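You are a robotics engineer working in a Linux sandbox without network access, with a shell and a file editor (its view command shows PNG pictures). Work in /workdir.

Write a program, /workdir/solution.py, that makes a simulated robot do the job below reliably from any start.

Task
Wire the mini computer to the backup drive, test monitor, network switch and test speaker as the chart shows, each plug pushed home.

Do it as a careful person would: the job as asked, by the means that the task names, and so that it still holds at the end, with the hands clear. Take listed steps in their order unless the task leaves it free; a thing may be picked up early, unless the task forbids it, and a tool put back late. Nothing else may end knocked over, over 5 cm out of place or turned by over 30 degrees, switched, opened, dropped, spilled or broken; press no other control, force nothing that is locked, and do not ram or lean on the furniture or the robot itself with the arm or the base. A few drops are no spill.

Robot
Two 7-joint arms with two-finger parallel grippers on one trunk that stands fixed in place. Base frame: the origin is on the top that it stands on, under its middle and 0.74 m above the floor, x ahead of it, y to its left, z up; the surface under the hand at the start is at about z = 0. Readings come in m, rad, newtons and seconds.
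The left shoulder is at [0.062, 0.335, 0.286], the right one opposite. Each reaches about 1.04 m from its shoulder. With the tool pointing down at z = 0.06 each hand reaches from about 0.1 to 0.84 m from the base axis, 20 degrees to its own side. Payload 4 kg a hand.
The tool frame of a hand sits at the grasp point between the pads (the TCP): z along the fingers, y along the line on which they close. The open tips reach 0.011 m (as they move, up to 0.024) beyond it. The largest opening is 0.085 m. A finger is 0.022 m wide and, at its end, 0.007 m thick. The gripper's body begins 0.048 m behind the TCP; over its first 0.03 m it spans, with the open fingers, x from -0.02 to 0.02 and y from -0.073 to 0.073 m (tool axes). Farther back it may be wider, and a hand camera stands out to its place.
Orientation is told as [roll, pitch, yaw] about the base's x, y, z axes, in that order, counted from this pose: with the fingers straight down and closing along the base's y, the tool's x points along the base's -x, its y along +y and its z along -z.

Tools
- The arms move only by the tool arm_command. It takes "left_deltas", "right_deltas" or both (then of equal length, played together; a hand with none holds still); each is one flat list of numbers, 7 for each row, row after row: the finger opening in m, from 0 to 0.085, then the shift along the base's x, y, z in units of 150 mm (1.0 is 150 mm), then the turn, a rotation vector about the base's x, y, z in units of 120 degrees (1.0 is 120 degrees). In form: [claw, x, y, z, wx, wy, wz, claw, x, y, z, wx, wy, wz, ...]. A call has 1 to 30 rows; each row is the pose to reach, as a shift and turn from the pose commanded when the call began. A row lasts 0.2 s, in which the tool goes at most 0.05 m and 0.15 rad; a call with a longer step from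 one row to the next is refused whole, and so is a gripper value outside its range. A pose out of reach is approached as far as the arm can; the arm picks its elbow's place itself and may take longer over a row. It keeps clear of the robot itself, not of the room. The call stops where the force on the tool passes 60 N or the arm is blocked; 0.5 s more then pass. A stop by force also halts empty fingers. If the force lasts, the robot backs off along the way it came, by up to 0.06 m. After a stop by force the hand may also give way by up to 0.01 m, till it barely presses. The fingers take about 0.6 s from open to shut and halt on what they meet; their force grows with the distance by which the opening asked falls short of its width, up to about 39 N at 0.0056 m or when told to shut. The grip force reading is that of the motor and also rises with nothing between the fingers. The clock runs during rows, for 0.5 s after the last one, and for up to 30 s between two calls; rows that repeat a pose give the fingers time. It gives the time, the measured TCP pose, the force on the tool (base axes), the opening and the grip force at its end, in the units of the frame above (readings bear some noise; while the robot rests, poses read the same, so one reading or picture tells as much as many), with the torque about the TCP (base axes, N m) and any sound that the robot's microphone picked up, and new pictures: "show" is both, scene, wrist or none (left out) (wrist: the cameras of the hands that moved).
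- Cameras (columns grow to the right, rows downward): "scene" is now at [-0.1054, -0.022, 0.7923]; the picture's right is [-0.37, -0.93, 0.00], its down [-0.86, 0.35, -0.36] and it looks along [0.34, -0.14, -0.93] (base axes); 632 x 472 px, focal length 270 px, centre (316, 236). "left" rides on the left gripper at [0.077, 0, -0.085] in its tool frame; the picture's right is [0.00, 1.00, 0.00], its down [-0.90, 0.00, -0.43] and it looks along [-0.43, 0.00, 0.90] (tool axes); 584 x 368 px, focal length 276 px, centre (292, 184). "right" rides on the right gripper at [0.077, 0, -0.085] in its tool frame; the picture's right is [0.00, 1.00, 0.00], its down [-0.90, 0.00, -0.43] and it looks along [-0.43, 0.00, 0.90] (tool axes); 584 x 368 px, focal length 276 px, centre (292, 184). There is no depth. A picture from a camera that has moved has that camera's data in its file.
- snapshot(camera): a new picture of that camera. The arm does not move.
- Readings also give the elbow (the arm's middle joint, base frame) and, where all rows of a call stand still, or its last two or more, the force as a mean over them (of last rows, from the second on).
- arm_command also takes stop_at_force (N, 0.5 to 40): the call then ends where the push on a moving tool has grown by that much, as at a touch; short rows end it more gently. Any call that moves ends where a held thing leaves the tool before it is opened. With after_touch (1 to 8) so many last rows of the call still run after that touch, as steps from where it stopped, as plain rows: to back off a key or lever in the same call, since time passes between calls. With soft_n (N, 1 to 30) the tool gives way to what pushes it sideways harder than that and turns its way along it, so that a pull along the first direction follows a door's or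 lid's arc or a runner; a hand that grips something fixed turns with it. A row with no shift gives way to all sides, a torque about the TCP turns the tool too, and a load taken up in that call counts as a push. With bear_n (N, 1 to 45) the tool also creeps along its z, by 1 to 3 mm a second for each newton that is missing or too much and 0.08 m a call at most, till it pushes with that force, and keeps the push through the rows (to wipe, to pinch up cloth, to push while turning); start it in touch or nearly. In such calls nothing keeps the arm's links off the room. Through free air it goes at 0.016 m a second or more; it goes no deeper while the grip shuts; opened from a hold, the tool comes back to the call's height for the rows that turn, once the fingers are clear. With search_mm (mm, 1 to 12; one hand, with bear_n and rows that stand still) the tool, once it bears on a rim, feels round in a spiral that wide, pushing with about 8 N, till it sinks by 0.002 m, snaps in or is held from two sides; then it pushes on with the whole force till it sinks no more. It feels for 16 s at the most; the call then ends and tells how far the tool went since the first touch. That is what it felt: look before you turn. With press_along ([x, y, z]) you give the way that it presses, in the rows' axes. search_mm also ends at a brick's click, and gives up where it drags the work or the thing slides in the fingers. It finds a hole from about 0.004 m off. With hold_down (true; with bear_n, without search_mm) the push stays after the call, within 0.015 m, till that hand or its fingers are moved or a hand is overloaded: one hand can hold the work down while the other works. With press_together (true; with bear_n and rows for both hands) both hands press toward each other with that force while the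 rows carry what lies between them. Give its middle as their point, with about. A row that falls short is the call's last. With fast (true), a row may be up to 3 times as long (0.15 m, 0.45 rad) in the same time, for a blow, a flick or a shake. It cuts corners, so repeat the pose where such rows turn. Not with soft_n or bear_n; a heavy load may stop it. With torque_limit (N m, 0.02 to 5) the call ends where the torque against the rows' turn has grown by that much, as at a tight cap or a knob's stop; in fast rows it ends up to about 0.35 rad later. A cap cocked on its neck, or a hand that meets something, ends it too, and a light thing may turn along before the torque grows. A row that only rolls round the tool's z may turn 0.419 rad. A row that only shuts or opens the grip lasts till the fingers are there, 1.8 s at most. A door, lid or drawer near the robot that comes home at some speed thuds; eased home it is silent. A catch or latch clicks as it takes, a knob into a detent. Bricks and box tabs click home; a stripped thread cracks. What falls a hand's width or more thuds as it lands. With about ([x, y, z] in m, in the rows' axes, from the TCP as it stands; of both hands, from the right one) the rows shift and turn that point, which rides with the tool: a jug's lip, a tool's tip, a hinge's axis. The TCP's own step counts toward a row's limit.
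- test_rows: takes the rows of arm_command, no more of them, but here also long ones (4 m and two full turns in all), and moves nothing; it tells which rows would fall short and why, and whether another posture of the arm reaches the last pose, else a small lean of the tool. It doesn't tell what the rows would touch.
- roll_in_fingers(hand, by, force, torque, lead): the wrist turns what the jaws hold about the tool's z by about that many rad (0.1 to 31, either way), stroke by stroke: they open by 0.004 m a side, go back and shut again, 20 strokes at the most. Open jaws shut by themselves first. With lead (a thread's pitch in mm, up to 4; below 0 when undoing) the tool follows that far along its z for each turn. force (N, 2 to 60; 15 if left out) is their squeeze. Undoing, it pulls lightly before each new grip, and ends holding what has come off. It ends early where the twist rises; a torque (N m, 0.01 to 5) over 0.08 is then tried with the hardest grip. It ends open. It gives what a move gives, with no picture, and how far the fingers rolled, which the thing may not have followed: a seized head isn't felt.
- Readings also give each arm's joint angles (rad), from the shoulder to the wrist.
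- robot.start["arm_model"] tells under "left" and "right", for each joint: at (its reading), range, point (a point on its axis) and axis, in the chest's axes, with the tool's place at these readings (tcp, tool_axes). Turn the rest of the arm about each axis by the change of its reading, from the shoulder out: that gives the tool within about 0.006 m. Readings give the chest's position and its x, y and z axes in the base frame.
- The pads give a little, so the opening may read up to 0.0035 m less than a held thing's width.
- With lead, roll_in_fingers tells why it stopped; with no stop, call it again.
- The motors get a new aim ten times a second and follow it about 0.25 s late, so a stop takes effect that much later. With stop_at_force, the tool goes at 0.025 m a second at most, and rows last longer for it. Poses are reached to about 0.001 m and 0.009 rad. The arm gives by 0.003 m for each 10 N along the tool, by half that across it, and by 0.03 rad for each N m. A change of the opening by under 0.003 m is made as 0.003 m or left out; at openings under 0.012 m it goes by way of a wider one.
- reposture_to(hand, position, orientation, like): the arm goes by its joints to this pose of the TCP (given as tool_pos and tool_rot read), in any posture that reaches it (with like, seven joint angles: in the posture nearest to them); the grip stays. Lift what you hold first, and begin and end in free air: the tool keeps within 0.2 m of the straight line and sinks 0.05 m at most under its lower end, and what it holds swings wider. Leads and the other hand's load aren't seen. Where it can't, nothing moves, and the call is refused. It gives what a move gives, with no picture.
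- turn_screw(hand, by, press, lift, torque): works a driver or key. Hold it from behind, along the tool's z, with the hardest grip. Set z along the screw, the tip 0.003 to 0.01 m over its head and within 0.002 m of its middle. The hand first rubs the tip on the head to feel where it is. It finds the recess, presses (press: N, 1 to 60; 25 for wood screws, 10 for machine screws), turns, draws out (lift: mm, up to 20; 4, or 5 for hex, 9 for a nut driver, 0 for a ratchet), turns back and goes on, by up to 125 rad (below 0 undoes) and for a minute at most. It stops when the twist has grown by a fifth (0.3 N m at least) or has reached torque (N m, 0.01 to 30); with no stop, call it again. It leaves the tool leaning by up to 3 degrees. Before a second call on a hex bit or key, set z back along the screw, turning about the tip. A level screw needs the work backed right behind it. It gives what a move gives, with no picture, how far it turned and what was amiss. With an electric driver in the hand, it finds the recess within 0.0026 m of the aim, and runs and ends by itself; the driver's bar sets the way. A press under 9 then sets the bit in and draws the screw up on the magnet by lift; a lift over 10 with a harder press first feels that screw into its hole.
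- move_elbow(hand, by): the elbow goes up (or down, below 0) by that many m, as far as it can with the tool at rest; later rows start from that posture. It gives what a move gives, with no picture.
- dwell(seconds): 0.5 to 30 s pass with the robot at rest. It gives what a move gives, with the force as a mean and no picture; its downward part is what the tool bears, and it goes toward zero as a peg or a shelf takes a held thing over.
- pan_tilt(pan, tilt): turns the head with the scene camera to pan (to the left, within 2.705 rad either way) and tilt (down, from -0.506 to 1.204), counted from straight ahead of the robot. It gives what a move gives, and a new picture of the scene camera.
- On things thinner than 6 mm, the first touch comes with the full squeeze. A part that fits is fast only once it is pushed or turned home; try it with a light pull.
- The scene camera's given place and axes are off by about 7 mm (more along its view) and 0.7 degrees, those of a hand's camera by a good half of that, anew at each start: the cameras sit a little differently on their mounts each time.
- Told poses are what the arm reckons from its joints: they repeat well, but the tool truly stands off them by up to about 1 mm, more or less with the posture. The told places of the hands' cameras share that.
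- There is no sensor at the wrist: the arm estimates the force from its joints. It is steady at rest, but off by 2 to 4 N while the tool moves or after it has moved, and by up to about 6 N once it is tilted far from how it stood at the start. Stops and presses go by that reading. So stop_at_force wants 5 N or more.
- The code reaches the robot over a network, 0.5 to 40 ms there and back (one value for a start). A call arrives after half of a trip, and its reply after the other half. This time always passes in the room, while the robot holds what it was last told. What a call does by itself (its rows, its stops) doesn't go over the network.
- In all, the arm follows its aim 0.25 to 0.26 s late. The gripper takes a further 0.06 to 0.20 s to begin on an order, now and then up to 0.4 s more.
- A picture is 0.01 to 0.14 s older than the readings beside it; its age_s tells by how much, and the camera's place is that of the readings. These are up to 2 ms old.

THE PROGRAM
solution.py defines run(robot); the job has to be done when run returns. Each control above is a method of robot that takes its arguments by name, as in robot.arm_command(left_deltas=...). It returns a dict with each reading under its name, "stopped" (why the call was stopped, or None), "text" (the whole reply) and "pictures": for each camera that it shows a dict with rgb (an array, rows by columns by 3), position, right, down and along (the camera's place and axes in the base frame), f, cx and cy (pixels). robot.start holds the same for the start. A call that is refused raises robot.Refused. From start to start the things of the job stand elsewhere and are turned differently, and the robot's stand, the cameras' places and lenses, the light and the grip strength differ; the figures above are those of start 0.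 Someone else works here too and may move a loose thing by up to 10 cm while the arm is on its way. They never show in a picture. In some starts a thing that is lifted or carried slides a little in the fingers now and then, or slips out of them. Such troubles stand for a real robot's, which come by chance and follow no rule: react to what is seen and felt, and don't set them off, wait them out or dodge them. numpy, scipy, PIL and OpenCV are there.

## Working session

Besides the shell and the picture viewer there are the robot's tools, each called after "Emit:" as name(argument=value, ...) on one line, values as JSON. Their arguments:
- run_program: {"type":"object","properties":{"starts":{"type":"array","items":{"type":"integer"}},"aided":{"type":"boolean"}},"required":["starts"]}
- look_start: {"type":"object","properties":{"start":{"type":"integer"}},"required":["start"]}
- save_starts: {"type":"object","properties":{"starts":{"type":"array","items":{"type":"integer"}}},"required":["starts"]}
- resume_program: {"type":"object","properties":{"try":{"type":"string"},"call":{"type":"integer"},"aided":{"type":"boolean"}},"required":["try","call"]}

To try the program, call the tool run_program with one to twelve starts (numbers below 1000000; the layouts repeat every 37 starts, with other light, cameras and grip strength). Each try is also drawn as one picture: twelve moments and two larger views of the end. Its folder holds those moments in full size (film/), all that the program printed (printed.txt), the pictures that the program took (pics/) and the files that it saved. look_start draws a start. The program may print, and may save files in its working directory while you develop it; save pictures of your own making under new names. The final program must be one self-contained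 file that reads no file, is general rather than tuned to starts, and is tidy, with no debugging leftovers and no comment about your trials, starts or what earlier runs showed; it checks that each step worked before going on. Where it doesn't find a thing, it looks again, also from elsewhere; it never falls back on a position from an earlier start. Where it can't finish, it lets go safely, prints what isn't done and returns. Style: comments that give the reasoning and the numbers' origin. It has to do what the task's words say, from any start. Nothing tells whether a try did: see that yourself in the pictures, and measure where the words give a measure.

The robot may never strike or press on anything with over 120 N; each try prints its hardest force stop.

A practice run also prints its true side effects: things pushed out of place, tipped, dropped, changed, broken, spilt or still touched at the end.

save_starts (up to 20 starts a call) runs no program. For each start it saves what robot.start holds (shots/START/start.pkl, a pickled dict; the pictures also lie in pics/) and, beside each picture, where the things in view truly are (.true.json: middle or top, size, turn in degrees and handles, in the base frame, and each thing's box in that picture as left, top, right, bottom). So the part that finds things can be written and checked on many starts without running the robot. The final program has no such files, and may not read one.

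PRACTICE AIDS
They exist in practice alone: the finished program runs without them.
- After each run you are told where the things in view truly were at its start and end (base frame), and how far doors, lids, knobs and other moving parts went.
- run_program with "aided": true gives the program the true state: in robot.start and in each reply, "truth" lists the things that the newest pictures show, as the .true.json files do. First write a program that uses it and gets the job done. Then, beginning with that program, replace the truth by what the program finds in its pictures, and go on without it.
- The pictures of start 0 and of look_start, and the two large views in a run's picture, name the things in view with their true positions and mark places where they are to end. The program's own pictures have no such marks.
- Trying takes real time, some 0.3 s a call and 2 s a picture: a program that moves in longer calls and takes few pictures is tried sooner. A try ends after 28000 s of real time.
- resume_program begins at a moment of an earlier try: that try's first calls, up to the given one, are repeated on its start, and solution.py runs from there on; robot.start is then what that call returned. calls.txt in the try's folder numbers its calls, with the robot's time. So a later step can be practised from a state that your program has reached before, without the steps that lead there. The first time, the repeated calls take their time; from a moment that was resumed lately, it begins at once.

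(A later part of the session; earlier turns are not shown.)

```bash
cd /workdir && cat src/80_find.py src/82_plan.py
```

```text
# ------------------------------------------------------------ finding things
FOUND_FRONT = 0.45      # a front matches by 0.6 or more, other print by 0.3 at most
FOUND_PLUG = 0.55       # a plug in full sight matches by 0.65 or more, a bend of cable by 0.4
TABLE, TABLE_REACH = pose(0.25, -0.08), 600     # the square (mm) of table that is mapped


class Lookout(Bench):
    """Keeps track of the devices, the loose plugs and the cables."""

    def __init__(self, robot):
        super().__init__(robot)
        self.ends = []
        self.loose = {colour: [] for colour in LEADS}
        self.cover = {colour: np.zeros((2 * TABLE_REACH + 1,) * 2, bool) for colour in LEADS}   # where leads lie

    def hide_seated(self, view):
        for end in self.seated:
            view.hide(place(self.socket(end), np.r_[body_corners(end.colour), root_corners()]))

    def without_leads(self, view):
        """The view with seated plugs and coloured cables left out, to match a front in."""
        shares = colour_maps(view)
        coloured = np.maximum.reduce([shares["red"], shares["yellow"], shares["green"]]) > 0.4
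        view = copy.copy(view)
        view.free = view.free * ~ndimage.binary_dilation(coloured, iterations=2)
        self.hide_seated(view)
        return view

    def hide_devices(self, view):
        """Leaves the devices and their plugs out of a view, to find loose plugs in."""
        for name, frame in self.devices.items():
            for front, back, width, top in DEVICES[name].boxes:
                view.hide(place(frame, box((front - 0.002, back + 0.1), (-width / 2 - 0.004, width / 2 + 0.004),
                                           (0, top + 0.003))))
        self.hide_seated(view)

    def find_devices(self, names):
        """Looks along the row until these fronts are found; later rounds look from elsewhere."""
        rounds = [(0.37, 20, 0.26, (0.22, 0.0, -0.2, -0.42)), (0.33, 10, 0.3, (-0.5, -0.3, -0.1, 0.1, 0.3)),
                  (0.42, 25, 0.3, (0.35, 0.15, -0.05, -0.25, -0.45))]
        matches = dict.fromkeys(names, 0)
        for x, lean, depth, ys in rounds:
            for y in ys:
                unsure = [name for name in names if matches[name] < 0.6]
                if not unsure:
                    return
                with contextlib.suppress(Setback):
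                    view = self.without_leads(self.look_at(pose(x, y, 0.03), lean, depth))
                    for name in unsure:
                        frame, match, share = search_front(view, name, pose(x, y), 0.08, 0.2, 18)
                        if match > FOUND_FRONT and share > 0.5 and match * share > matches[name]:
                            self.devices[name], matches[name] = frame, match * share
            if all(matches.values()):
                return
        raise Setback("not found: " + ", ".join(name for name in names if not matches[name]))

    def survey(self, name):
        """Measures a device's pose from close by; looks for it anew if it is gone from there."""
        for lean in (20, 10, 25):
            view = self.look_at(self.devices[name] @ pose(-0.01, 0, 0.03), lean, 0.22)
            frame, match, share = search_front(self.without_leads(view), name, self.devices[name], 0.015, 0.02, 9)
            if match > FOUND_FRONT and share > 0.25:
                self.devices[name] = frame
                return view
            self.find_devices([name])
        raise Setback(f"the {name}'s front cannot be made out")

    def read_chart(self):
        """Reads the chart behind the computer. The leads' kinds leave three things open:
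        which USB socket, which audio socket and which port of the switch."""
        for left, depth in itertools.product((-0.045, 0.06, -0.15, 0.17, -0.26), (0.36, 0.44)):
            view = self.look_at(pose(*self.devices["computer"][:2, 3] + [0.25, left], 0.17), 35, depth)
            usb, audio, port = (read_choice(view, "USB ", "12"), read_choice(view, "", ("OUT", "MIC")),
                                read_choice(view, "SWITCH: ", "1234"))
            if usb and audio and port:
                self.ends = [End("computer", "USB " + usb), End("drive", "USB"),
                             End("computer", "VIDEO"), End("monitor", "VIDEO"),
                             End("computer", "LAN"), End("switch", port),
                             End("computer", audio), End("speaker", "IN")]
                return
        raise Setback("the chart cannot be read")

    def gap(self, view, end):
        """How far a plug stands out of its socket, or infinity if there is none in it."""
        share = colour_maps(view)[end.colour]
        gaps = np.arange(-0.002, LEADS[end.colour].tip, 0.00025)
        matches = [plug_match(view, share, end.colour, self.socket(end) @ pose(-gap)) for gap in gaps]
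        return gaps[np.argmax(matches)] if max(matches) > 0.3 else np.inf

    def on_table(self, frame):
        """Whether a place lies before the row of devices, rather than on the next table."""
        ys = [device[1, 3] for device in self.devices.values()]
        return min(ys) - 0.18 < frame[1, 3] < max(ys) + 0.2

    def missing(self, colour):
        return 2 - sum(end.colour == colour for end in self.seated)

    def scan(self, target, lean=-15, least=FOUND_PLUG):
        """Looks down on a place and notes the loose plugs and the cables round it."""
        view = self.look_at(at_height(target, 0), lean, 0.27)
        self.hide_devices(view)
        shares = colour_maps(view)
        sight = table_map(view, view.free, TABLE, 0.004, TABLE_REACH) > 0.9
        for colour, share in shares.items():
            self.cover[colour][sight] = table_map(view, share, TABLE, 0.004, TABLE_REACH)[sight] > 0.6
            found = [frame for frame, match in find_plugs(view, share, colour, target, 170)
                     if match > least and self.on_table(frame)]
            unseen = [frame for frame in self.loose[colour]
                      if all(distance(frame, new) > 0.025 for new in found) and distance(frame, target) > 0.1]
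            self.loose[colour] = (found + unseen)[:self.missing(colour)]

    def covered(self, colours):
        """The table points, 1 mm apart, on which these leads lie."""
        rows, columns = np.nonzero(np.any([self.cover[colour] for colour in colours], axis=0))
        return np.c_[columns - TABLE_REACH, rows - TABLE_REACH, 0 * rows] / 1000 + TABLE[:3, 3]

    def sweep(self, colours):
        """Looks all over the table, from several sides, until the loose plugs of these colours are known."""
        ys = [device[1, 3] for device in self.devices.values()]
        rounds = [(0.29, -15, FOUND_PLUG), (0.33, 10, FOUND_PLUG), (0.18, -25, FOUND_PLUG), (0.28, -5, 0.42)]
        for number, (x, lean, least) in enumerate(rounds):
            for y in np.linspace(min(ys) + 0.03, max(ys) - 0.03, 4 + number % 2)[::1 if number % 2 == 0 else -1]:
                if all(len(self.loose[colour]) == self.missing(colour) for colour in colours):
                    return
                with contextlib.suppress(Setback):
                    self.scan(pose(x, y), lean, least)
        if any(len(self.loose[colour]) < self.missing(colour) for colour in colours):
            raise Setback("a plug is nowhere to be seen")

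    def plug_for(self, end):
        """Of a lead's loose plugs, the left one goes to the left socket."""
        ends = sorted((other for other in self.ends if other.colour == end.colour and other not in self.seated),
                      key=lambda other: self.socket(other)[1, 3])
        return sorted(self.loose[end.colour], key=lambda frame: frame[1, 3])[ends.index(end)]

    def locate(self, end):
        """The plug for an end, freshly seen from straight above."""
        for _ in range(3):
            self.sweep([end.colour])
            expected = self.plug_for(end)
            self.scan(pose(*(expected @ pose(-BODY / 2))[:2, 3]))
            self.sweep([end.colour])
            if distance(self.plug_for(end), expected) < 0.04:
                break
        return self.plug_for(end)


# ------------------------------------------------------------------ planning
class Loop:
    """The U that a lead makes between two poses of its plugs, seen from above."""

    def __init__(self, colour, near, far):
        back = pose(-LEADS[colour].depth)
        self.corners = np.array([near, near @ back, far @ back, far])[:, :2, 3]
        self.cable = np.concatenate([np.linspace(a, b, 30) for a, b in itertools.pairwise(self.corners)])
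        self.hangs = on_socket(near)

    def hinders(self, plug):
        """How much it is in the way to another plug, from 0 to 1."""
        points = place(plug, box((0.005, -BODY / 2, -BODY - 0.005), [0], [0]))[:, :2]
        gaps = spatial.distance.cdist(points, self.cable).min(1)
        if self.hangs:      # then it also traps what lies within it
            gaps[beyond_outline(self.corners, points) < 0] /= 2
        return np.interp(gaps.min(), [0.018, 0.036], [1, 0])     # the open fingers reach 0.027 to each side


def cables_by(plug, covered, reach=0.016):
    """How many cables' worth of covered points lie this close to a body's axis: they may pass under it and tilt it.

    The plug's metal tip is left out, as it passes for white.
    """
    x, y, _ = place(inv(plug), covered).T
    return np.sum((x > -BODY - 0.006) & (x < -0.003) & (np.abs(y) < reach)) / 60


def footprint(colour, plug):
    """Points 3 mm apart on the top of a plug, with its tip."""
    lead = LEADS[colour]
    return place(plug, box(np.arange(-BODY, lead.tip, 0.003), np.linspace(-0.5, 0.5, 6) * lead.width, [lead.height / 2]))


class Planner(Lookout):
    """Chooses the next plug, and the hand, the grips and the way for it."""

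    def __init__(self, robot):
        super().__init__(robot)
        self.failed = collections.defaultdict(list)     # for each end, the plans that came to nothing
        self.known = {}         # what has been worked out for the plan in the making

    def other_end(self, end):
        return next(other for other in self.ends if other.colour == end.colour and other != end)

    def where(self, end):
        """The pose of an end's plug; its socket stands in for one that has been lost from sight."""
        if end in self.seated or len(self.loose[end.colour]) < self.missing(end.colour):
            return self.socket(end)
        return self.plug_for(end)

    def lead_with(self, end, plug):
        """An end's lead as it would lie with its plug there."""
        return Loop(end.colour, plug, self.where(self.other_end(end)))

    def in_way(self, end):
        """The ends of other leads whose loose plugs would come under this end's cable or leave
        the fingers no room, or whose cable lies across its plug; the nearest comes first."""
        if end in self.seated:
            return []
        plug, loop = self.where(end), self.lead_with(end, self.socket(end))
        narrow = Grip(None, end.colour, 0, 0.02, 0.001, 0.0035)
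        others = [other for other in self.ends if other.colour != end.colour and other not in self.seated]
        return sorted((other for other in others if loop.hinders(self.where(other)) > 0.4
                       or narrow.crowding(plug, footprint(other.colour, self.where(other))) > 0
                       or cables_by(plug, self.covered([other.colour]), 0.003) > 0.25),
                      key=lambda other: distance(self.where(other), plug))

    def next_end(self, waiting):
        """The leads are finished in their order. But while something is in the way of the
        next end, later leads go into the computer, which clears the crowded table before it."""
        early = [end for end in waiting if end.device == "computer" and self.other_end(end) in waiting]
        return next((end for end in waiting[:1] + early if not self.in_way(end)), waiting[0])

    def around(self, colour, plug):
        """The covered table points round a loose plug, without those of the plug itself and its root."""
        own = self.covered([colour])
        aside = np.abs(place(inv(plug), own)[:, 1]) > LEADS[colour].width / 2 + 0.002
        plugs = [footprint(kind, other) for kind in LEADS for other in self.loose[kind] if other is not plug]
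        points = np.concatenate([own[aside], self.covered(set(LEADS) - {colour}), *plugs])
        return points[np.linalg.norm(points - plug[:3, 3], axis=1) < 0.09]

    def fits(self, grip, plug):
        """Whether a hand can stand at a plug's pose at all: a quick test before whole ways are tried."""
        key = grip.hand, grip.lean, grip.back, plug.tobytes()
            tool = plug @ grip.tool
            self.known[key] = (spare_reach(grip.hand.side, tool) > 0
                               and not self.collides(grip.hand, [tool], LEADS[grip.colour].width))

    def way_cost(self, legs):
        for leg in legs:
            aloft = through([frame for frame in leg.way if frame[2, 3] == CARRY_HEIGHT], 0.01)
            if aloft and self.in_solid([place(frame, [LEADS[leg.grip.colour].tip, 0, 0]) for frame in aloft], 0.005):
                return np.inf
        return self.cost(legs[0].grip.hand, tool_stops(legs), legs[0].grip.opening)

    def best_leg(self, end, hand, start, targets, covered=np.empty((0, 3)), onward=(), by_cable=False):
        """The cheapest leg to one of the (penalty, target), with its cost and that of the legs that follow."""
        options = []
        for penalty, grip in grips(hand, end.colour, start, targets[0][1], by_cable):
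            if not self.fits(grip, start):
                continue
            # What has failed counts against a grip, so that the next try differs.
            penalty += 4 * grip.crowding(start, covered) + sum(
                (legs[0].grip.back == grip.back) + 0.5 * (legs[0].grip.gap == grip.gap)
                + 0.5 * (legs[0].grip.lean == grip.lean) for legs in self.failed[end] if not on_socket(targets[0][1]))
            options += [(penalty + extra + 10 * detour, Leg(grip, start, target, detour))
                        for extra, target in targets for detour in (0, 0.04) if self.fits(grip, target)]
        costs = {}

        def cost(leg):
            key = leg.grip.lean, leg.grip.back, id(leg.target), leg.detour    # the rest hardly changes the reach
            if key not in costs:
                costs[key] = self.way_cost([leg, *onward])
            return costs[key]

        return cheapest(options, cost)

    def spots(self, end, plug):
        """Places to set a plug down on that do not stretch its lead, with a penalty for each."""
        colour, socket = end.colour, self.socket(end)
        anchor = self.socket(self.other_end(end))
        # A lead is about 0.1 m longer than its sockets are apart; half of that may be used.
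        span, tied = distance(anchor, socket), self.other_end(end) in self.seated
        cables = self.covered(set(LEADS) - {colour})
        plugs = [other for kind in LEADS for other in self.loose[kind] if other is not plug]
        for x, y, yaw in itertools.product(np.arange(-0.2, -0.049, 0.025), np.arange(-0.18, 0.181, 0.02),
                                           (0, -30, 30, -60, 60)):
            spot = pose(*socket[:2, 3] + [x, y], LEADS[colour].height / 2, yaw=yaw)
            stretch = tied * (distance(spot @ pose(-BODY), anchor @ pose(-BODY)) - span)
            if (self.on_table(spot) and stretch < 0.05
                    and not self.in_solid(place(spot, [[0.015, 0, 0], [-BODY, 0, 0]]), 0.012)):
                # Other plugs may yet be dragged by some centimetres.
                near = sum(np.interp(distance(spot, other), [0.03, 0.045, 0.08], [5, 1, 0]) for other in plugs)
                tried = sum(distance(spot, legs[0].target) < 0.03 for legs in self.failed[end])
                spring = 40 * max(-stretch - 0.015, 0) + (yaw / 60) ** 2 * (1 + tied)    # a bent lead pushes back
                yield (5 * (distance(spot, plug) + distance(spot, socket)) + spring
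                       + 3 * cables_by(spot, cables) + 2 * near + 2 * tried), spot

    def shift(self, end, plug):
        """The cost and the leg that leave a plug clear of the other leads, now and as they are plugged in."""
        others = [other for other in self.ends if other.colour != end.colour]
        loops = [self.lead_with(other, self.socket(other)) for other in others if other.device == "computer"]
        loops += [Loop(other.colour, self.socket(other), self.socket(self.other_end(other)))
                  for other in others if other.device == "computer"]
        victims = [self.where(other) for other in others if other not in self.seated]
        spots = []
        for penalty, spot in self.spots(end, plug):
            own = self.lead_with(end, spot)
            trouble = sum(loop.hinders(spot) for loop in loops) + sum(map(own.hinders, victims))
            spots.append((penalty + 4 * trouble + 4 * (distance(spot, plug) < 0.02), spot))
        spots, covered = sorted(spots, key=first)[:12], self.around(end.colour, plug)
        return min((self.best_leg(end, hand, plug, spots, covered, by_cable=True) for hand in self.hands if spots),
                   key=first, default=(np.inf, None))

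    def staged(self, end, plug, spot, sockets, covered):
        """The (cost, legs) that set a plug down at a spot and grip it anew, or leave it there for the other hand."""
        for hand, other in itertools.permutations(self.hands):
            onward_cost, onward = self.best_leg(end, hand, spot, sockets)
            if onward is None:
                continue
            cost, leg = self.best_leg(end, hand, plug, [(0, spot)], covered, [onward])
            # Once let go, a plug springs back from a turn, and some way from a shift too.
            sprung = pose(y=-0.03 * MIRROR[hand.side]) @ spot
            if leg is not None:
                yield 1 + cost + onward_cost / 2, [leg, onward]
            elif abs(heading(inv(plug) @ spot)) < 25 and self.best_leg(end, hand, sprung, sockets)[1]:
                cost, leg = self.best_leg(end, other, plug, [(0, spot)], covered)
                yield 3 + cost + onward_cost, [leg]

    def plan(self, end, plug):
        """The legs that take a plug to its socket, or at least to a better place.

        One leg does where the plug lies flat and an arm can push it home in the grip that it picks it up with.
        """
        self.known.clear()
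        # The audio plug is round, so the hand may lean sideways about it.
        rolls = (0, -15, 15, -30, 30, 40) if end.colour == "green" else (0,)
        sockets = [((roll / 20) ** 2, self.socket(end) @ pose(roll=roll)) for roll in rolls]
        if on_socket(plug):
            ways = [self.best_leg(end, hand, socket @ inv(self.socket(end)) @ plug, [(penalty, socket)])
                    for hand in self.hands for penalty, socket in sockets]
            return best_of([(cost, [leg]) for cost, leg in ways])
        covered = self.around(end.colour, plug)
        doubt = 2 * len(self.failed[end]) + 3 * cables_by(plug, self.covered(set(LEADS) - {end.colour}))
        ways = [self.best_leg(end, hand, plug, sockets, covered) for hand in self.hands]
        plans = [(cost + doubt, [leg]) for cost, leg in ways]
        for penalty, spot in sorted(self.spots(end, plug), key=first)[:200]:
            if penalty + 2 > min(map(first, plans)) or len(plans) > 14:
                break
            plans += [(penalty + cost, legs) for cost, legs in self.staged(end, plug, spot, sockets, covered)]
        if min(map(first, plans)) > 9:      # cables hang over its body, or the fingers have no room there
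            cost, leg = self.shift(end, plug)
            plans.append((cost + 5, [leg]))
        return best_of(plans)


def best_of(plans):
    """The legs of the cheapest of these (cost, legs)."""
    cost, legs = min(plans, key=first)
    if cost == np.inf:
        raise Setback("no arm can take the plug there")
    return legs
```

```bash
cd /workdir && cat src/84_work.py; cat mk.sh sm.sh lg.sh t17.py t18.py
```

```text
# ------------------------------------------------------------------ the work
FIRM_PUSH = 50          # N: a plug takes 45 at most, and a call is stopped at 60
HOME = 0.0016           # a plug that is home seems to stand out by 1 mm at most, one before its catch by 2 or more
# Aims at a socket, left and up: its mouth forgives 1.3 mm sideways, 1.2 mm too low and 3 mm too high.
AIMS = [(0, 0.0007), (0.0018, 0.0007), (-0.0018, 0.0007), (0, 0.0035), (0, -0.002)]


class Wiring(Planner):
    """Takes the plugs to their sockets."""

    def __init__(self, robot):
        super().__init__(robot)
        self.backed = {}        # the poses in which devices stood against the rail
        self.tipped = collections.Counter()     # how often each end's plug has seemed pitched in the fingers
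        self.pushed = collections.Counter()     # how often it has been gripped anew in its socket

    def shove(self, name, sideways):
        """Pushes a device's front with shut fingers, going that far to the left for each step ahead.

        Tells whether it met the rail. Does nothing where no hand has room.
        """
        middle = pose(*self.devices[name][:2, 3], 0.02)     # below the sockets, above the loose leads
        options = []
        for hand, lean, roll in itertools.product(self.hands, (15, 22, 29), (0, -15, 15, -30, 30)):
            tool = pose(lean=lean, roll=roll) @ DOWN @ pose(0.011, 0, -FINGERTIP)
            stops = [middle @ pose(x, x * sideways, z) @ tool for x, z in ((-0.02, 0.08), (-0.02, 0), (-0.007, 0), (0.06, 0))]
            options.append((((lean - 15) / 30) ** 2 + (roll / 20) ** 2, (hand, stops[:3], 0, stops[3:])))
        _, best = cheapest(options, lambda option: self.cost(*option))
        if best is None:
            return True
        hand, stops, _, far = best
        self.bring(hand, stops + far, 0)
        hand.go(*stops[1:], stop_at_force=TOUCH)
        at_rail = not hand.move(*far, step=0.004, stop_at_force=40)    # the computer slides at about 30 N
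        self.devices[name] = pose(*place(hand.at, [-0.011, 0, FINGERTIP])[:2])
        hand.move(pose(-0.02) @ hand.at)
        self.survey(name)
        return at_rail

    def back_up(self, name):
        """Sets a device flat against the rail behind it, which then takes the push of its plugs.

        One that touches with a corner would swing round under a plug and jam it. Its front
        has to go sideways by its depth times the skew, in the 24 mm that build up the push.
        """
        if any(end.device == name for end in self.seated) or (
                name in self.backed and distance(self.backed[name], self.devices[name]) < 0.002):
            return
        at_rail = False
        for _ in range(4):
            skew = np.radians(heading(self.devices[name]))
            if at_rail and abs(skew) < 0.025:
                break
            at_rail = self.shove(name, at_rail * 0.12 * skew / 0.024)
        self.backed[name] = self.devices[name]

    def grasp(self, grip, plug):
        """Lowers the open fingers round a plug and shuts them; gives its pose in the tool frame."""
        hand = grip.hand
        hand.go(plug @ grip.tool, step=0.01, rest=1, stop_at_force=TOUCH)
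        hand.move(opening=0, rest=4)
        if abs(hand.opening - (LEADS[grip.colour].width if grip.back < BODY else CABLE)) > 0.0015:
            if not on_socket(plug):     # let go a little higher, a plug on its side is rolled back by its cable
                hand.move(pose(z=0.015) @ hand.told, stop_at_force=TOUCH)
            raise Setback("the fingers did not shut on the plug alone")
        # Shutting, the pads bring the plug into line; lengthwise, in height and in pitch it stays put.
        offset = grip.tool @ inv(hand.at) @ plug
        return inv(grip.tool) @ pose(offset[0, 3], 0, offset[2, 3], lean=pitch(offset))

    def pick(self, legs):
        """Takes hold of the plug at the start of its legs, after a last look from just above."""
        grip, plug = legs[0].grip, legs[0].start
        view = self.bring(grip.hand, tool_stops(legs), grip.opening)
        if not on_socket(plug):
            self.hide_devices(view)
            share = colour_maps(view)[grip.colour]
            plug, match = max((fit_lying(view, share, grip.colour, plug @ pose(x)) for x in (0, -0.004, 0.004)),
                              key=lambda fit: fit[1])
            if match < 0.42 or distance(plug, legs[0].start) > 0.012:
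                raise Setback("the plug is no longer where it was")
        grip.hand.go(pose(z=0.03) @ plug @ grip.tool, stop_at_force=TOUCH)
        return self.grasp(grip, plug)

    def carry(self, leg, held):
        """Takes a held plug to just before its socket, or down on to the table."""
        hand = leg.grip.hand
        way = [frame @ inv(held) for frame in leg._replace(start=hand.at @ held).way[1:]]
        hand.go(*way[:-1], step=0.02, rest=2, look=on_socket(leg.target), stop_at_force=TOUCH)
        if not on_socket(leg.target):
            hand.move(pose(z=0.0005) @ way[-1], step=0.01, stop_at_force=8)

    def regrip(self, old, new, spot):
        """Changes the grip on a plug that has been set down, which lets it settle flat.

        Its stiff cable would turn it away, so the pads stay within 2 mm of it.
        """
        hand, colour = new.hand, new.colour
        hand.move(opening=LEADS[colour].width + 0.004, rest=3)
        halfway = new._replace(lean=(old.lean + new.lean) / 2, back=(old.back + new.back) / 2, clearance=0.003)
        hand.go(spot @ halfway.tool, spot @ new.tool, step=0.005, rest=2, look=True, stop_at_force=TOUCH)
        shift, _ = slide_in_fingers(View(hand), colour, inv(hand.at) @ spot)
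        return self.grasp(new, spot @ pose(shift))

    def press(self, hand, held, socket, tip, aim):
        """Pushes a plug straight in till it snaps home or sticks; gives its tip's depth and which it was."""
        goal = np.array([max(-tip - 0.002, (inv(socket) @ hand.at @ held)[0, 3]), *aim, 0, 0, 0])
        hand.go(socket @ nudge(goal) @ inv(held), rest=1)
        unloaded = hand.force
        while True:
            # The arm gives by 0.6 mm a newton, so each step adds little more than 3 N.
            goal[0] += 0.002
            moved = hand.move(socket @ nudge(goal) @ inv(held))
            plug = inv(socket) @ hand.at @ held
            depth, force = tip + plug[0, 3], (hand.force - unloaded) @ socket[:3, :3]
            if "snap" in hand.reply["text"]:    # the catch takes up to 4 mm before the plug bottoms
                hand.move(socket @ pose(0.003) @ nudge(goal) @ inv(held))
                return tip, "home"
            # Held up at the front it has missed; the first 2.5 mm of the socket take up to 20 N.
            limit = np.interp(depth, [0.0003, 0.0015, 0.003], [18, 30, FIRM_PUSH])
            if not moved or -force[0] > limit or depth > tip + 0.04:
                return depth, "stuck"
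            # A plug that goes in stays within 2 mm of the aim; one that is askew is levered farther.
            if np.linalg.norm(plug[1:3, 3] - aim) > 0.004:
                return depth, "wedged"
            # Under load the hand sinks, drifts and tilts, which would jam the plug. So half of the
            # side force is given way to, at 2.3 N a millimetre, and most of the tilt is taken back.
            goal[1:3] += 0.5 * force[1:] / 2300
            goal[3:] -= 0.7 * turn_between(np.eye(4), plug)

    def aim(self, end, leg, held):
        """From just before a socket, measures it and the held plug afresh; gives both poses."""
        hand, lead, name = leg.grip.hand, LEADS[end.colour], end.device
        view = View(hand)
        shift, droop = slide_in_fingers(view, end.colour, held)
        held = held @ pose(shift)
        if not 0.013 < leg.grip.back + (leg.grip.tool @ held)[0, 3] < 0.029:
            raise Setback("the plug has slid in the fingers")     # they would meet the device, or barely hold
        # A socket straightens a plug by 5 degrees; one that is 10 off wedges. The light may
        # mislead, though, and would do so every time: after two fresh grips it is tried anyway.
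        if abs(droop) > 6:
            self.tipped[end] += 1
            if self.tipped[end] % 3:
                raise Setback("the plug has tipped in the fingers")
        view = self.without_leads(view)
        view.hide(place(hand.at @ held, box((-BODY - 0.06, lead.tip), (-lead.width / 2, lead.width / 2),
                                            (-lead.height / 2, lead.height / 2))))
        for side in (1, -1):    # far to the side, the camera's small errors shift the print by millimetres
            view.hide(place(self.socket(end), box([0], (side * 0.045, side * 0.25), (-0.04, 0.04))))
        frame, match, _ = search_front(view, name, self.devices[name], 0.004, 0.004, 0,
                                       left=DEVICES[name].sockets[end.label].left, trust=0.03)
        if match < 0.4:
            raise Setback("the socket is no longer where it was")
        return frame @ inv(self.devices[name]) @ leg.target, held

    def insert(self, end, leg, held):
        """Feels for the socket's mouth and pushes the plug in; tells whether it snapped home."""
        hand, tip = leg.grip.hand, LEADS[end.colour].tip
        socket, held = self.aim(end, leg, held)
        for aim in AIMS:
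            depth, outcome = self.press(hand, held, socket, tip, aim)
            if outcome == "wedged" and self.pull(hand, held):
                raise Setback("the plug went in askew")
            if depth > 0.0035:      # pulling at it now would drag a light device along
                return outcome == "home"
            hand.move(hand.at)
            hand.move(socket @ pose(-tip - APPROACH) @ inv(held), step=0.004, rest=1)
        raise Setback("the plug did not find its way in")

    def pull(self, hand, held):
        """Draws a wedged plug out and tells whether it came; a light device that follows is pushed back."""
        hand.move(hand.at, rest=2)
        start, unloaded = hand.told, hand.force
        back = start @ held @ pose(-0.03) @ inv(held)      # the arm gives by half of that before it pulls with 25 N
        if hand.move(back, step=0.003, rest=3) and np.linalg.norm(hand.force - unloaded) < 8:
            return True
        hand.move(start, step=0.003)
        return False

    def follow(self, end, legs):
        """Takes a plug along its legs; tells whether it snapped home.

        After a setback it is laid back on the table rather than dropped.
        """
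        hand, held = legs[0].grip.hand, self.pick(legs)
        if on_socket(legs[0].start):
            if on_socket(legs[0].target):
                return self.press(hand, held, legs[0].target, LEADS[end.colour].tip, (0, 0))[1] == "home"
            if not self.pull(hand, held):
                raise Setback("the plug does not come out")
            self.seated.discard(end)
        for before, leg in zip([None, *legs], legs):
            if before:
                held = self.regrip(before.grip, leg.grip, leg.start)
            try:
                self.carry(leg, held)
                if on_socket(leg.target):
                    return self.insert(end, leg, held)
            except Setback:
                if hand.opening > 0.005 and not on_socket(leg.start):
                    self.carry(leg._replace(target=leg.start), held)
                raise
        return False

    def take(self, end, plug, legs):
        """Follows a plan, lets go and notes where the plug now is; tells whether it snapped home."""
        hand, colour = legs[0].grip.hand, end.colour
        try:
            snapped = self.follow(end, legs)
        except Setback:
            self.failed[end].append(legs)
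            raise
        finally:
            if hand.told_opening == 0:
                hand.move(hand.at, rest=2)      # opened under load, the hand would spring against the device
                hand.move(opening=max(LEADS[colour].width, hand.opening) + 0.008, rest=3)
        self.loose[colour] = [frame for frame in self.loose[colour] if frame is not plug]
        if on_socket(legs[-1].target):
            self.seated.add(end)
        else:
            self.loose[colour].append(legs[-1].target)
        return snapped

    def set_aside(self, end, plug):
        """Lays an end's plug down out of the way of the other leads."""
        self.known.clear()
        cost, leg = self.shift(end, plug)
        self.take(end, plug, best_of([(cost, [leg])]))

    def make_room(self, end):
        self.set_aside(end, self.locate(end))

    def connect(self, end):
        """One try at an end.

        A plug that stuck half way is gripped anew, in line with its socket, and pushed on.
        If that has not helped either, it is wedged and has to come out.
        """
        gap = self.gap(self.survey(end.device), end)
        if gap < np.inf:
            self.seated.add(end)
            self.pushed[end] += 1
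            plug = self.socket(end) @ pose(-gap)
            if self.pushed[end] % 2 == 0 and gap > 0.005:
                return self.set_aside(end, plug)
        else:
            self.seated.discard(end)
            self.attempt(self.back_up, end.device)
            plug = self.locate(end)
        if self.take(end, plug, self.plan(end, plug)) or gap < HOME:    # or it looked home and bore a firm push
            self.home.add(end)

    def check(self, name):
        """Looks whether a device's plugs are still home."""
        view = self.survey(name)
        self.home -= {end for end in self.home if end.device == name and self.gap(view, end) > HOME}

    def attempt(self, step, *arguments):
        """Tells whether a step went through."""
        try:
            step(*arguments)
        except (Setback, self.robot.Refused) as trouble:
            print("Setback:", trouble)
            return False
        return True

    def prepare(self):
        steps = [(self.calibrate, hand) for hand in self.hands[::-1]]
        steps += [(self.find_devices, list(DEVICES)), (self.read_chart,)]
        return all(any(self.attempt(*step) for _ in range(2)) for step in steps)

    def wire(self):
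        """Works in rounds: an end that gives trouble waits till the other leads are out of its way."""
        self.attempt(self.survey, "computer")
        self.attempt(self.back_up, "computer")
        self.attempt(self.sweep, LEADS)
        tries, shifts = collections.Counter(), collections.Counter()
        for allowed in (3, 6, 9):
            while waiting := [end for end in self.ends if end not in self.home and tries[end] < allowed]:
                if sum(end.device == "computer" and end not in self.seated for end in self.ends) > 1:
                    for left in (-0.12, 0.12):      # moving one plug drags others about
                        self.attempt(self.scan, pose(-0.1, left) @ pose(*self.devices["computer"][:2, 3]))
                end = self.next_end(waiting)
                if obstacles := [other for other in self.in_way(end) if shifts[other] < 3]:
                    shifts[obstacles[0]] += 1
                    self.attempt(self.make_room, obstacles[0])
                else:
                    tries[end] += 1
                    self.attempt(self.connect, end)
            for name in DEVICES:
                self.attempt(self.check, name)
            if len(self.home) == len(self.ends):
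                return


def run(robot):
    job = Wiring(robot)
    if job.prepare():
        job.wire()
    for hand in job.hands:
        job.attempt(job.park, hand)
    undone = [f"{end.device} {end.label}" for end in job.ends if end not in job.home]
    if undone or not job.ends:
        print("Not done:", ", ".join(undone) or "no lead is plugged in")
    else:
        print("All plugs are home.")
python3 build.py src/[1-8]*.py "$@" probes.py harness.py && python3 -c "import solution"
# one line per start: order, peaks, setbacks
for d in runs/$1_start*; do python3 - $d <<'P'
import sys,re
N={"('computer', 'USB 2')":'W',"('drive', 'USB')":'W2',"('computer', 'VIDEO')":'R',"('monitor', 'VIDEO')":'R2',"('computer', 'LAN')":'Y',"('switch', '3')":'Y2',"('computer', 'OUT')":'G',"('speaker', 'IN')":'G2'}
s=sys.argv[1].split('start')[1]+':';n=''
for l in open(sys.argv[1]+'/out.txt'):
    if l[0]=='#':
        n=l.split()[0]
        if 'passed its limit' in l:s+=' !60N'+n
        if 'thud' in l:s+=' !thud'+n
        if 'REFUSED' in l:s+=' !refused'+n
    e=[v for k,v in N.items() if k in l]
    if l.startswith('PLAN'):s+=' '+e[0]+('l' if ' left ' in l else 'r')+('+' if l.count("', 0")>1 else '')+('' if '36.0 |' in l else '>')
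    if l.startswith('MOVE'):s+=' [%s %s]'%(e[0],' '.join(re.findall(r'\([-\d]+ [-\d]+ y[-\d]+\)',l))+n)
    if l.startswith('PRESS'):s+='/'+('' if 'SNAP' in l else 'no')+re.search(r'peak (-?\d+)',l)[1]
    if l.startswith('SETBACK'):s+=' {'+l[8:-1][:40]+n+'}'
    if l.startswith('Traceback'):s+=' CRASH'
    if l.startswith('cpu'):s+=' '+l.strip()
print(s)
P
done
grep -v "^#" runs/$1/out.txt | grep -v "^SCAN\|^SURVEY\|^GAP.*inf" | sed 's/ l-0.0 r0.0//g; s/ l0.0 r0.0//g' | cut -c1-${2:-200}
from off import *
import sys
run=sys.argv[1];want=list(map(int,sys.argv[2:]))
ims=[]
for n,name,kw,r in load(run):
    if r['pictures'] and n in want:
        im=rgb(list(r['pictures'].values())[0])[::-1,::-1].copy();cv2.putText(im,'#%d'%n,(5,20),0,.7,(0,255,255),2);ims.append(im)
sheet(ims,2 if len(ims)<5 else 3,scale=1.3 if len(ims)<5 else 1)
from off import *
import sys
run=sys.argv[1];col=sys.argv[2];want=list(map(int,sys.argv[3:]))
for n,name,kw,r in load(run):
    if r['pictures'] and (n in want or not want):
        for t in r.get('truth',[]):
            if t['name']==col+' plug':print(n,{k:v for k,v in t.items() if k not in('name','box','boxes')})
```

```bash
cd /workdir && sh sm.sh 020 | grep "^14\|^19" | cut -c1-2500; python3 t17.py 020_start19 433 437; ls runs/020_start19 runs/020_start19/film | head -40
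```

```text
14: Yl+/19 [R (325 30 y1) (199 -44 y0)#122] Wl/22 [G (280 42 y31) (324 -24 y60)#188] W2l/16 Rl {the plug has tipped in the fingers#291} Rl {the plug has tipped in the fingers#319} Rl+/no42 {the plug went in askew#376} R2r/24 Y2l/14 [R (248 -100 y-63) (249 16 y0)#497] Gr/33 G2l+/15 Rl+ {the plug has tipped in the fingers#655} Rl+ {the plug has tipped in the fingers#685} Rl+/no35 {the plug went in askew#736} Rl+ {the plug has tipped in the fingers#784} Rl+ {the plug has tipped in the fingers#814} [R (321 -8 y-9) (249 16 y0)#826] Rl> cpu 142
19: Yl/28 [G (260 51 y7) (224 2 y0)#116] Wl/22 W2r/18 [G (215 72 y30) (223 2 y0)#229] Rr/20 R2l/22 Y2l/15 Gl/20 [G2 #437] {no arm can take the plug there#437} [G2 #445] {no arm can take the plug there#445} [G2 #453] {no arm can take the plug there#453} [G2 #483] {no arm can take the plug there#483} [G2 #491] {no arm can take the plug there#491} [G2 #499] {no arm can take the plug there#499} [G2 #529] {no arm can take the plug there#529} [G2 #537] {no arm can take the plug there#537} [G2 #545] {no arm can take the plug there#545} cpu 159
runs/020_start19:
calls.txt
film
film.png
log.pkl
out.txt
pics
printed.txt
solution.py

runs/020_start19/film:
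00_0s.png
01_63s.png
02_115s.png
03_162s.png
04_235s.png
05_334s.png
06_413s.png
07_575s.png
08_800s.png
09_991s.png
10_1164s.png
11_1347s.png
```

View /workdir/v/a.png

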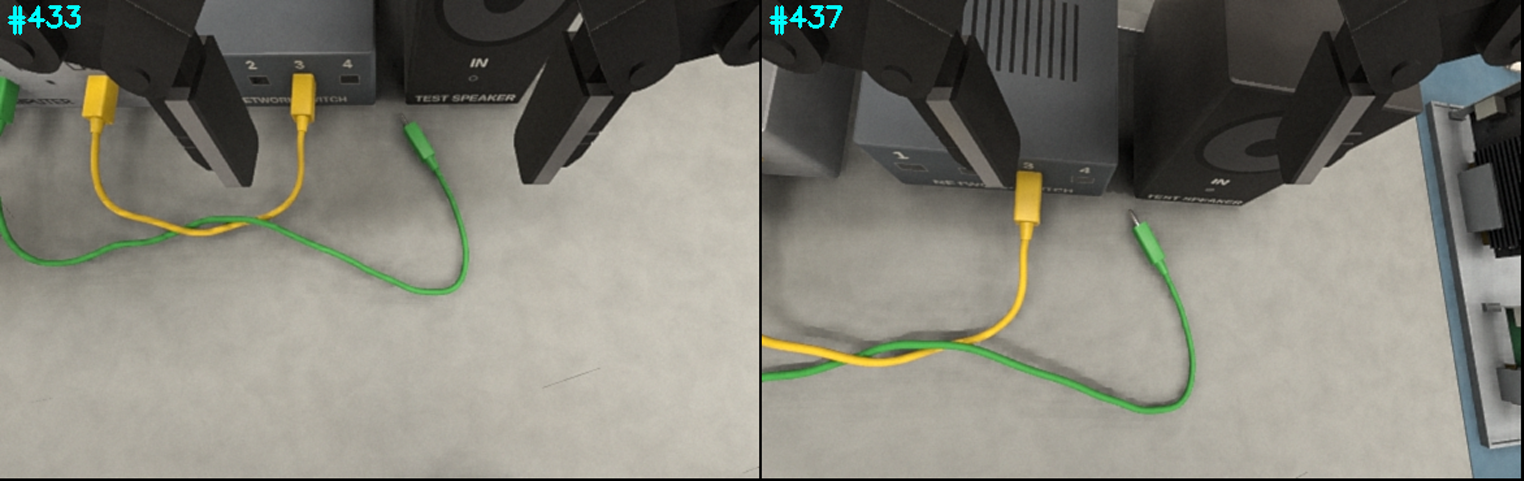

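```bash
cd /workdir && python3 t17.py 020_start14 118 279 283 335 633 637; grep -c ", 0.058" runs/0[12]*/out.txt | grep -v ":0"; sh lg.sh 020_start14 220 | sed -n 8,60p
```

```text
SHIFT -5.7 PITCH -1.5
PRESS [0.  0.7] SNAP peak 19 [ 0.6 -0.2  0.3] [-19.   1.   1.] -12.6:0 -10.6:-0 -9.9:3 -8.5:4 -7.7:4 -5.8:6 -5.2:8 -5.3:10 -3.9:11 -3.2:14 -3.2:14 -3.1:17 -0.7:16 0.6:19
MOVE ('computer', 'VIDEO') 1.8 left (10, 0.015, 0.001, 0.007) (325 30 y1) (199 -44 y0)
HELD (0.1 0.0 -0.1 | y-0.0 l0.1 r0.0) true (-0.4 -0.2 -0.2 | y-0.1 l-1.0 r0.1)
PLAN ('computer', 'USB 2') left ((5, 0.02, 0.001, 0.007), '(356 -24 y32)', '(398.8 55.9 36.0 | y0.2)', 0) cpu 49
HELD (-0.0 0.0 0.5 | y-0.0 l0.1 r0.0) true (0.7 -0.4 0.5 | y0.4 l-0.0 r-0.2)
CARRIED true (0.7 -0.3 -0.4 | y0.6 l-0.1 r0.1)
SHIFT 0.0 PITCH -0.5
PRESS [0.  0.7] SNAP peak 22 [ 0.4 -0.1  0.3] [-22.   0.   1.] -9.4:-1 -7.9:2 -7.4:3 -6.6:6 -6.3:7 -6.1:10 -4.9:12 -4.3:14 -4.3:18 -3.0:18 0.1:16 0.4:22
MOVE ('computer', 'OUT') 3.8 left (10, 0.006, 0.0052, 0.0035) (280 42 y31) (324 -24 y60)
HELD (0.2 0.0 -0.7 | y-0.0) true (-0.3 0.1 0.4 | y0.2 l-1.0 r0.1)
PLAN ('drive', 'USB') left ((10, 0.015, 0.001, 0.0035), '(226 142 y77)', '(399.0 181.8 36.0 | y-0.1)', 0) cpu 58
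HELD (-0.1 0.0 -0.2 | y-0.0 l-0.2 r0.0) true (-0.9 0.0 0.5 | y0.6 l-0.0 r-0.1)
CARRIED true (-0.1 -0.3 0.5 | y0.0 l-0.1 r0.1)
SHIFT -0.2 PITCH 0.5
PRESS [0.  0.7] SNAP peak 16 [ 0.8  0.1 -0. ] [-16.  -1.   3.] -9.0:-1 -7.3:3 -6.6:4 -6.0:6 -5.1:7 -4.3:10 -3.3:11 -1.3:10 0.7:10 0.8:16
PLAN ('computer', 'VIDEO') left ((5, 0.025, 0.001, 0.007), '(253 -111 y-38)', '(399.0 16.3 36.0 | y0.1)', 0) cpu 66
HELD (0.2 0.0 -0.3 | y-0.0 l0.2 r0.0) true (-2.3 -0.6 3.3 | y-0.5 l7.0 r0.0)
CARRIED true (-2.3 -0.2 3.3 | y0.1 l7.0 r0.1)
SHIFT -0.7 PITCH 7.5
SETBACK the plug has tipped in the fingers
PLAN ('computer', 'VIDEO') left ((5, 0.02, 0.001, 0.007), '(252 -109 y-36)', '(398.7 16.3 36.0 | y0.2)', 0) cpu 70
HELD (-0.5 0.0 -0.3 | y-0.0) true (-0.9 0.2 3.1 | y0.2 l6.0 r-0.1)
CARRIED true (-1.4 0.1 3.3 | y-0.0 l5.9 r-0.1)
SHIFT 0.0 PITCH 6.5
SETBACK the plug has tipped in the fingers
PLAN ('computer', 'VIDEO') left ((10, 0.015, 0.001, 0.0035), '(252 -108 y-34)', '(273.8 -83.9 6.0 | y-0.0)', 0) ((5, 0.02, 0.001, 0.007), '(274 -84 y0)', '(398.8 16.1 36.0 | y0.1)', 0) cpu 75
HELD (-0.2 0.0 0.0 | y-0.0) true (-0.7 -0.6 3.1 | y-0.4 l6.0 r-0.1)
SHIFT 0.3 PITCH 8.5
HELD (0.1 0.0 0.2 | y-0.0) true (-1.7 -0.0 4.6 | y0.9 l9.0 r0.2)
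CARRIED true (-1.4 0.0 4.7 | y-0.1 l9.1 r0.2)
SHIFT -0.2 PITCH 8.5
PRESS [0.  0.7] NO wedged peak 42 [ 0.5 -0.1 -4.6] [-41.  -2.  -7.] -8.4:1 -7.0:1 -6.0:3 -6.0:6 -6.0:9 -6.0:12 -6.0:15 -6.0:18 -6.0:22 -6.0:23 -6.0:26 -6.0:30 -5.9:33 -5.9:35 -5.9:38 -5.9:40 -5.4:42 -4.5:42 -2.1:41 0.5:4
SETBACK the plug went in askew
PLAN ('monitor', 'VIDEO') right ((15, 0.02, 0.001, 0.007), '(315 308 y30)', '(398.9 334.4 36.0 | y0.3)', 0) cpu 80
HELD (0.1 0.0 -0.4 | y-0.0) true (-0.6 1.0 0.0 | y0.4 l0.0 r0.1)
CARRIED true (-1.4 1.1 0.6 | y0.6 l0.1 r0.1)
SHIFT -0.2 PITCH 2.0
PRESS [0.  0.7] SNAP peak 24 [ 0.9  0.2 -0.2] [-24.  -3.   1.] -8.4:-0 -7.8:1 -7.2:3 -6.8:4 -6.4:8 -6.1:8 -6.1:11 -5.7:12 -4.1:13 -4.1:14 -4.1:17 -3.8:18 -3.0:18 -0.7:19 0.9:20 0.9:24
PLAN ('switch', '3') left ((5, 0.02, 0.001, 0.007), '(293 -258 y-41)', '(398.8 -238.2 36.0 | y-0.2)', 0) cpu 84
HELD (0.3 0.0 -0.3 | y-0.0 l0.2 r0.0) true (0.3 0.2 0.5 | y-0.7 l-0.0 r0.1)
CARRIED true (-0.2 -0.1 0.2 | y-0.5 l0.1 r0.0)
SHIFT -0.5 PITCH 0.5
PRESS [0.  0.7] SNAP peak 14 [ 0.2 -0.3 -0.4] [-14.   4.   2.] -13.1:-0 -11.3:3 -10.0:1 -9.3:3 -7.9:5 -5.9:6 -5.6:7 -5.1:9 -5.0:11 -3.8:11 -1.8:12 -0.1:11 0.2:14
MOVE ('computer', 'VIDEO') 2.9 right (0, 0.024, 0.001, 0.0035) (248 -100 y-63) (249 16 y0)
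HELD (-0.1 0.0 -0.1 | y-0.0 l0.2 r0.0) true (-1.1 0.5 1.5 | y-0.0 l3.0 r0.0)
PLAN ('computer', 'OUT') right ((5, 0.02, 0.001, 0.007), '(330 -26 y25)', '(399.5 -25.0 36.0 | y0.2)', 0) cpu 92
HELD (-0.2 0.0 -0.4 | y-0.0) true (-0.9 0.9 -0.1 | y-0.5 l-4.0 r-0.3)
CARRIED true (-0.8 1.1 -0.5 | y0.5 l-4.0 r0.0)
SHIFT 0.8 PITCH -4.5
PRESS [0.  0.7] SNAP peak 33 [ 2.2 -0.2 -0.4] [-33.  -0.   0.] -13.8:0 -11.6:1 -10.3:0 -9.0:1 -7.9:2 -6.3:3 -5.2:5 -5.1:9 -5.1:11 -5.0:14 -4.5:16 -4.5:20 -4.5:23 -3.8:25 -3.8:28 -3.8:31 -3.8:33 2.1:28 2.2:33
PLAN ('speaker', 'IN') left ((10, 0.015, 0.001, 0.007), '(316 -340 y-3)', '(323.9 -338.4 5.5 | y-0.0)', 0) ((20, 0.015, 0.001, 0.007), '(324 -338 y0)', '(398.9 -358.4 36.0 | y0.6)', 0) cpu 95
HELD (0.3 0.0 0.1 | y-0.0 l0.2 r0.0) true (0.3 -0.6 0.5 | y0.4 l-0.0 r-0.1)
```

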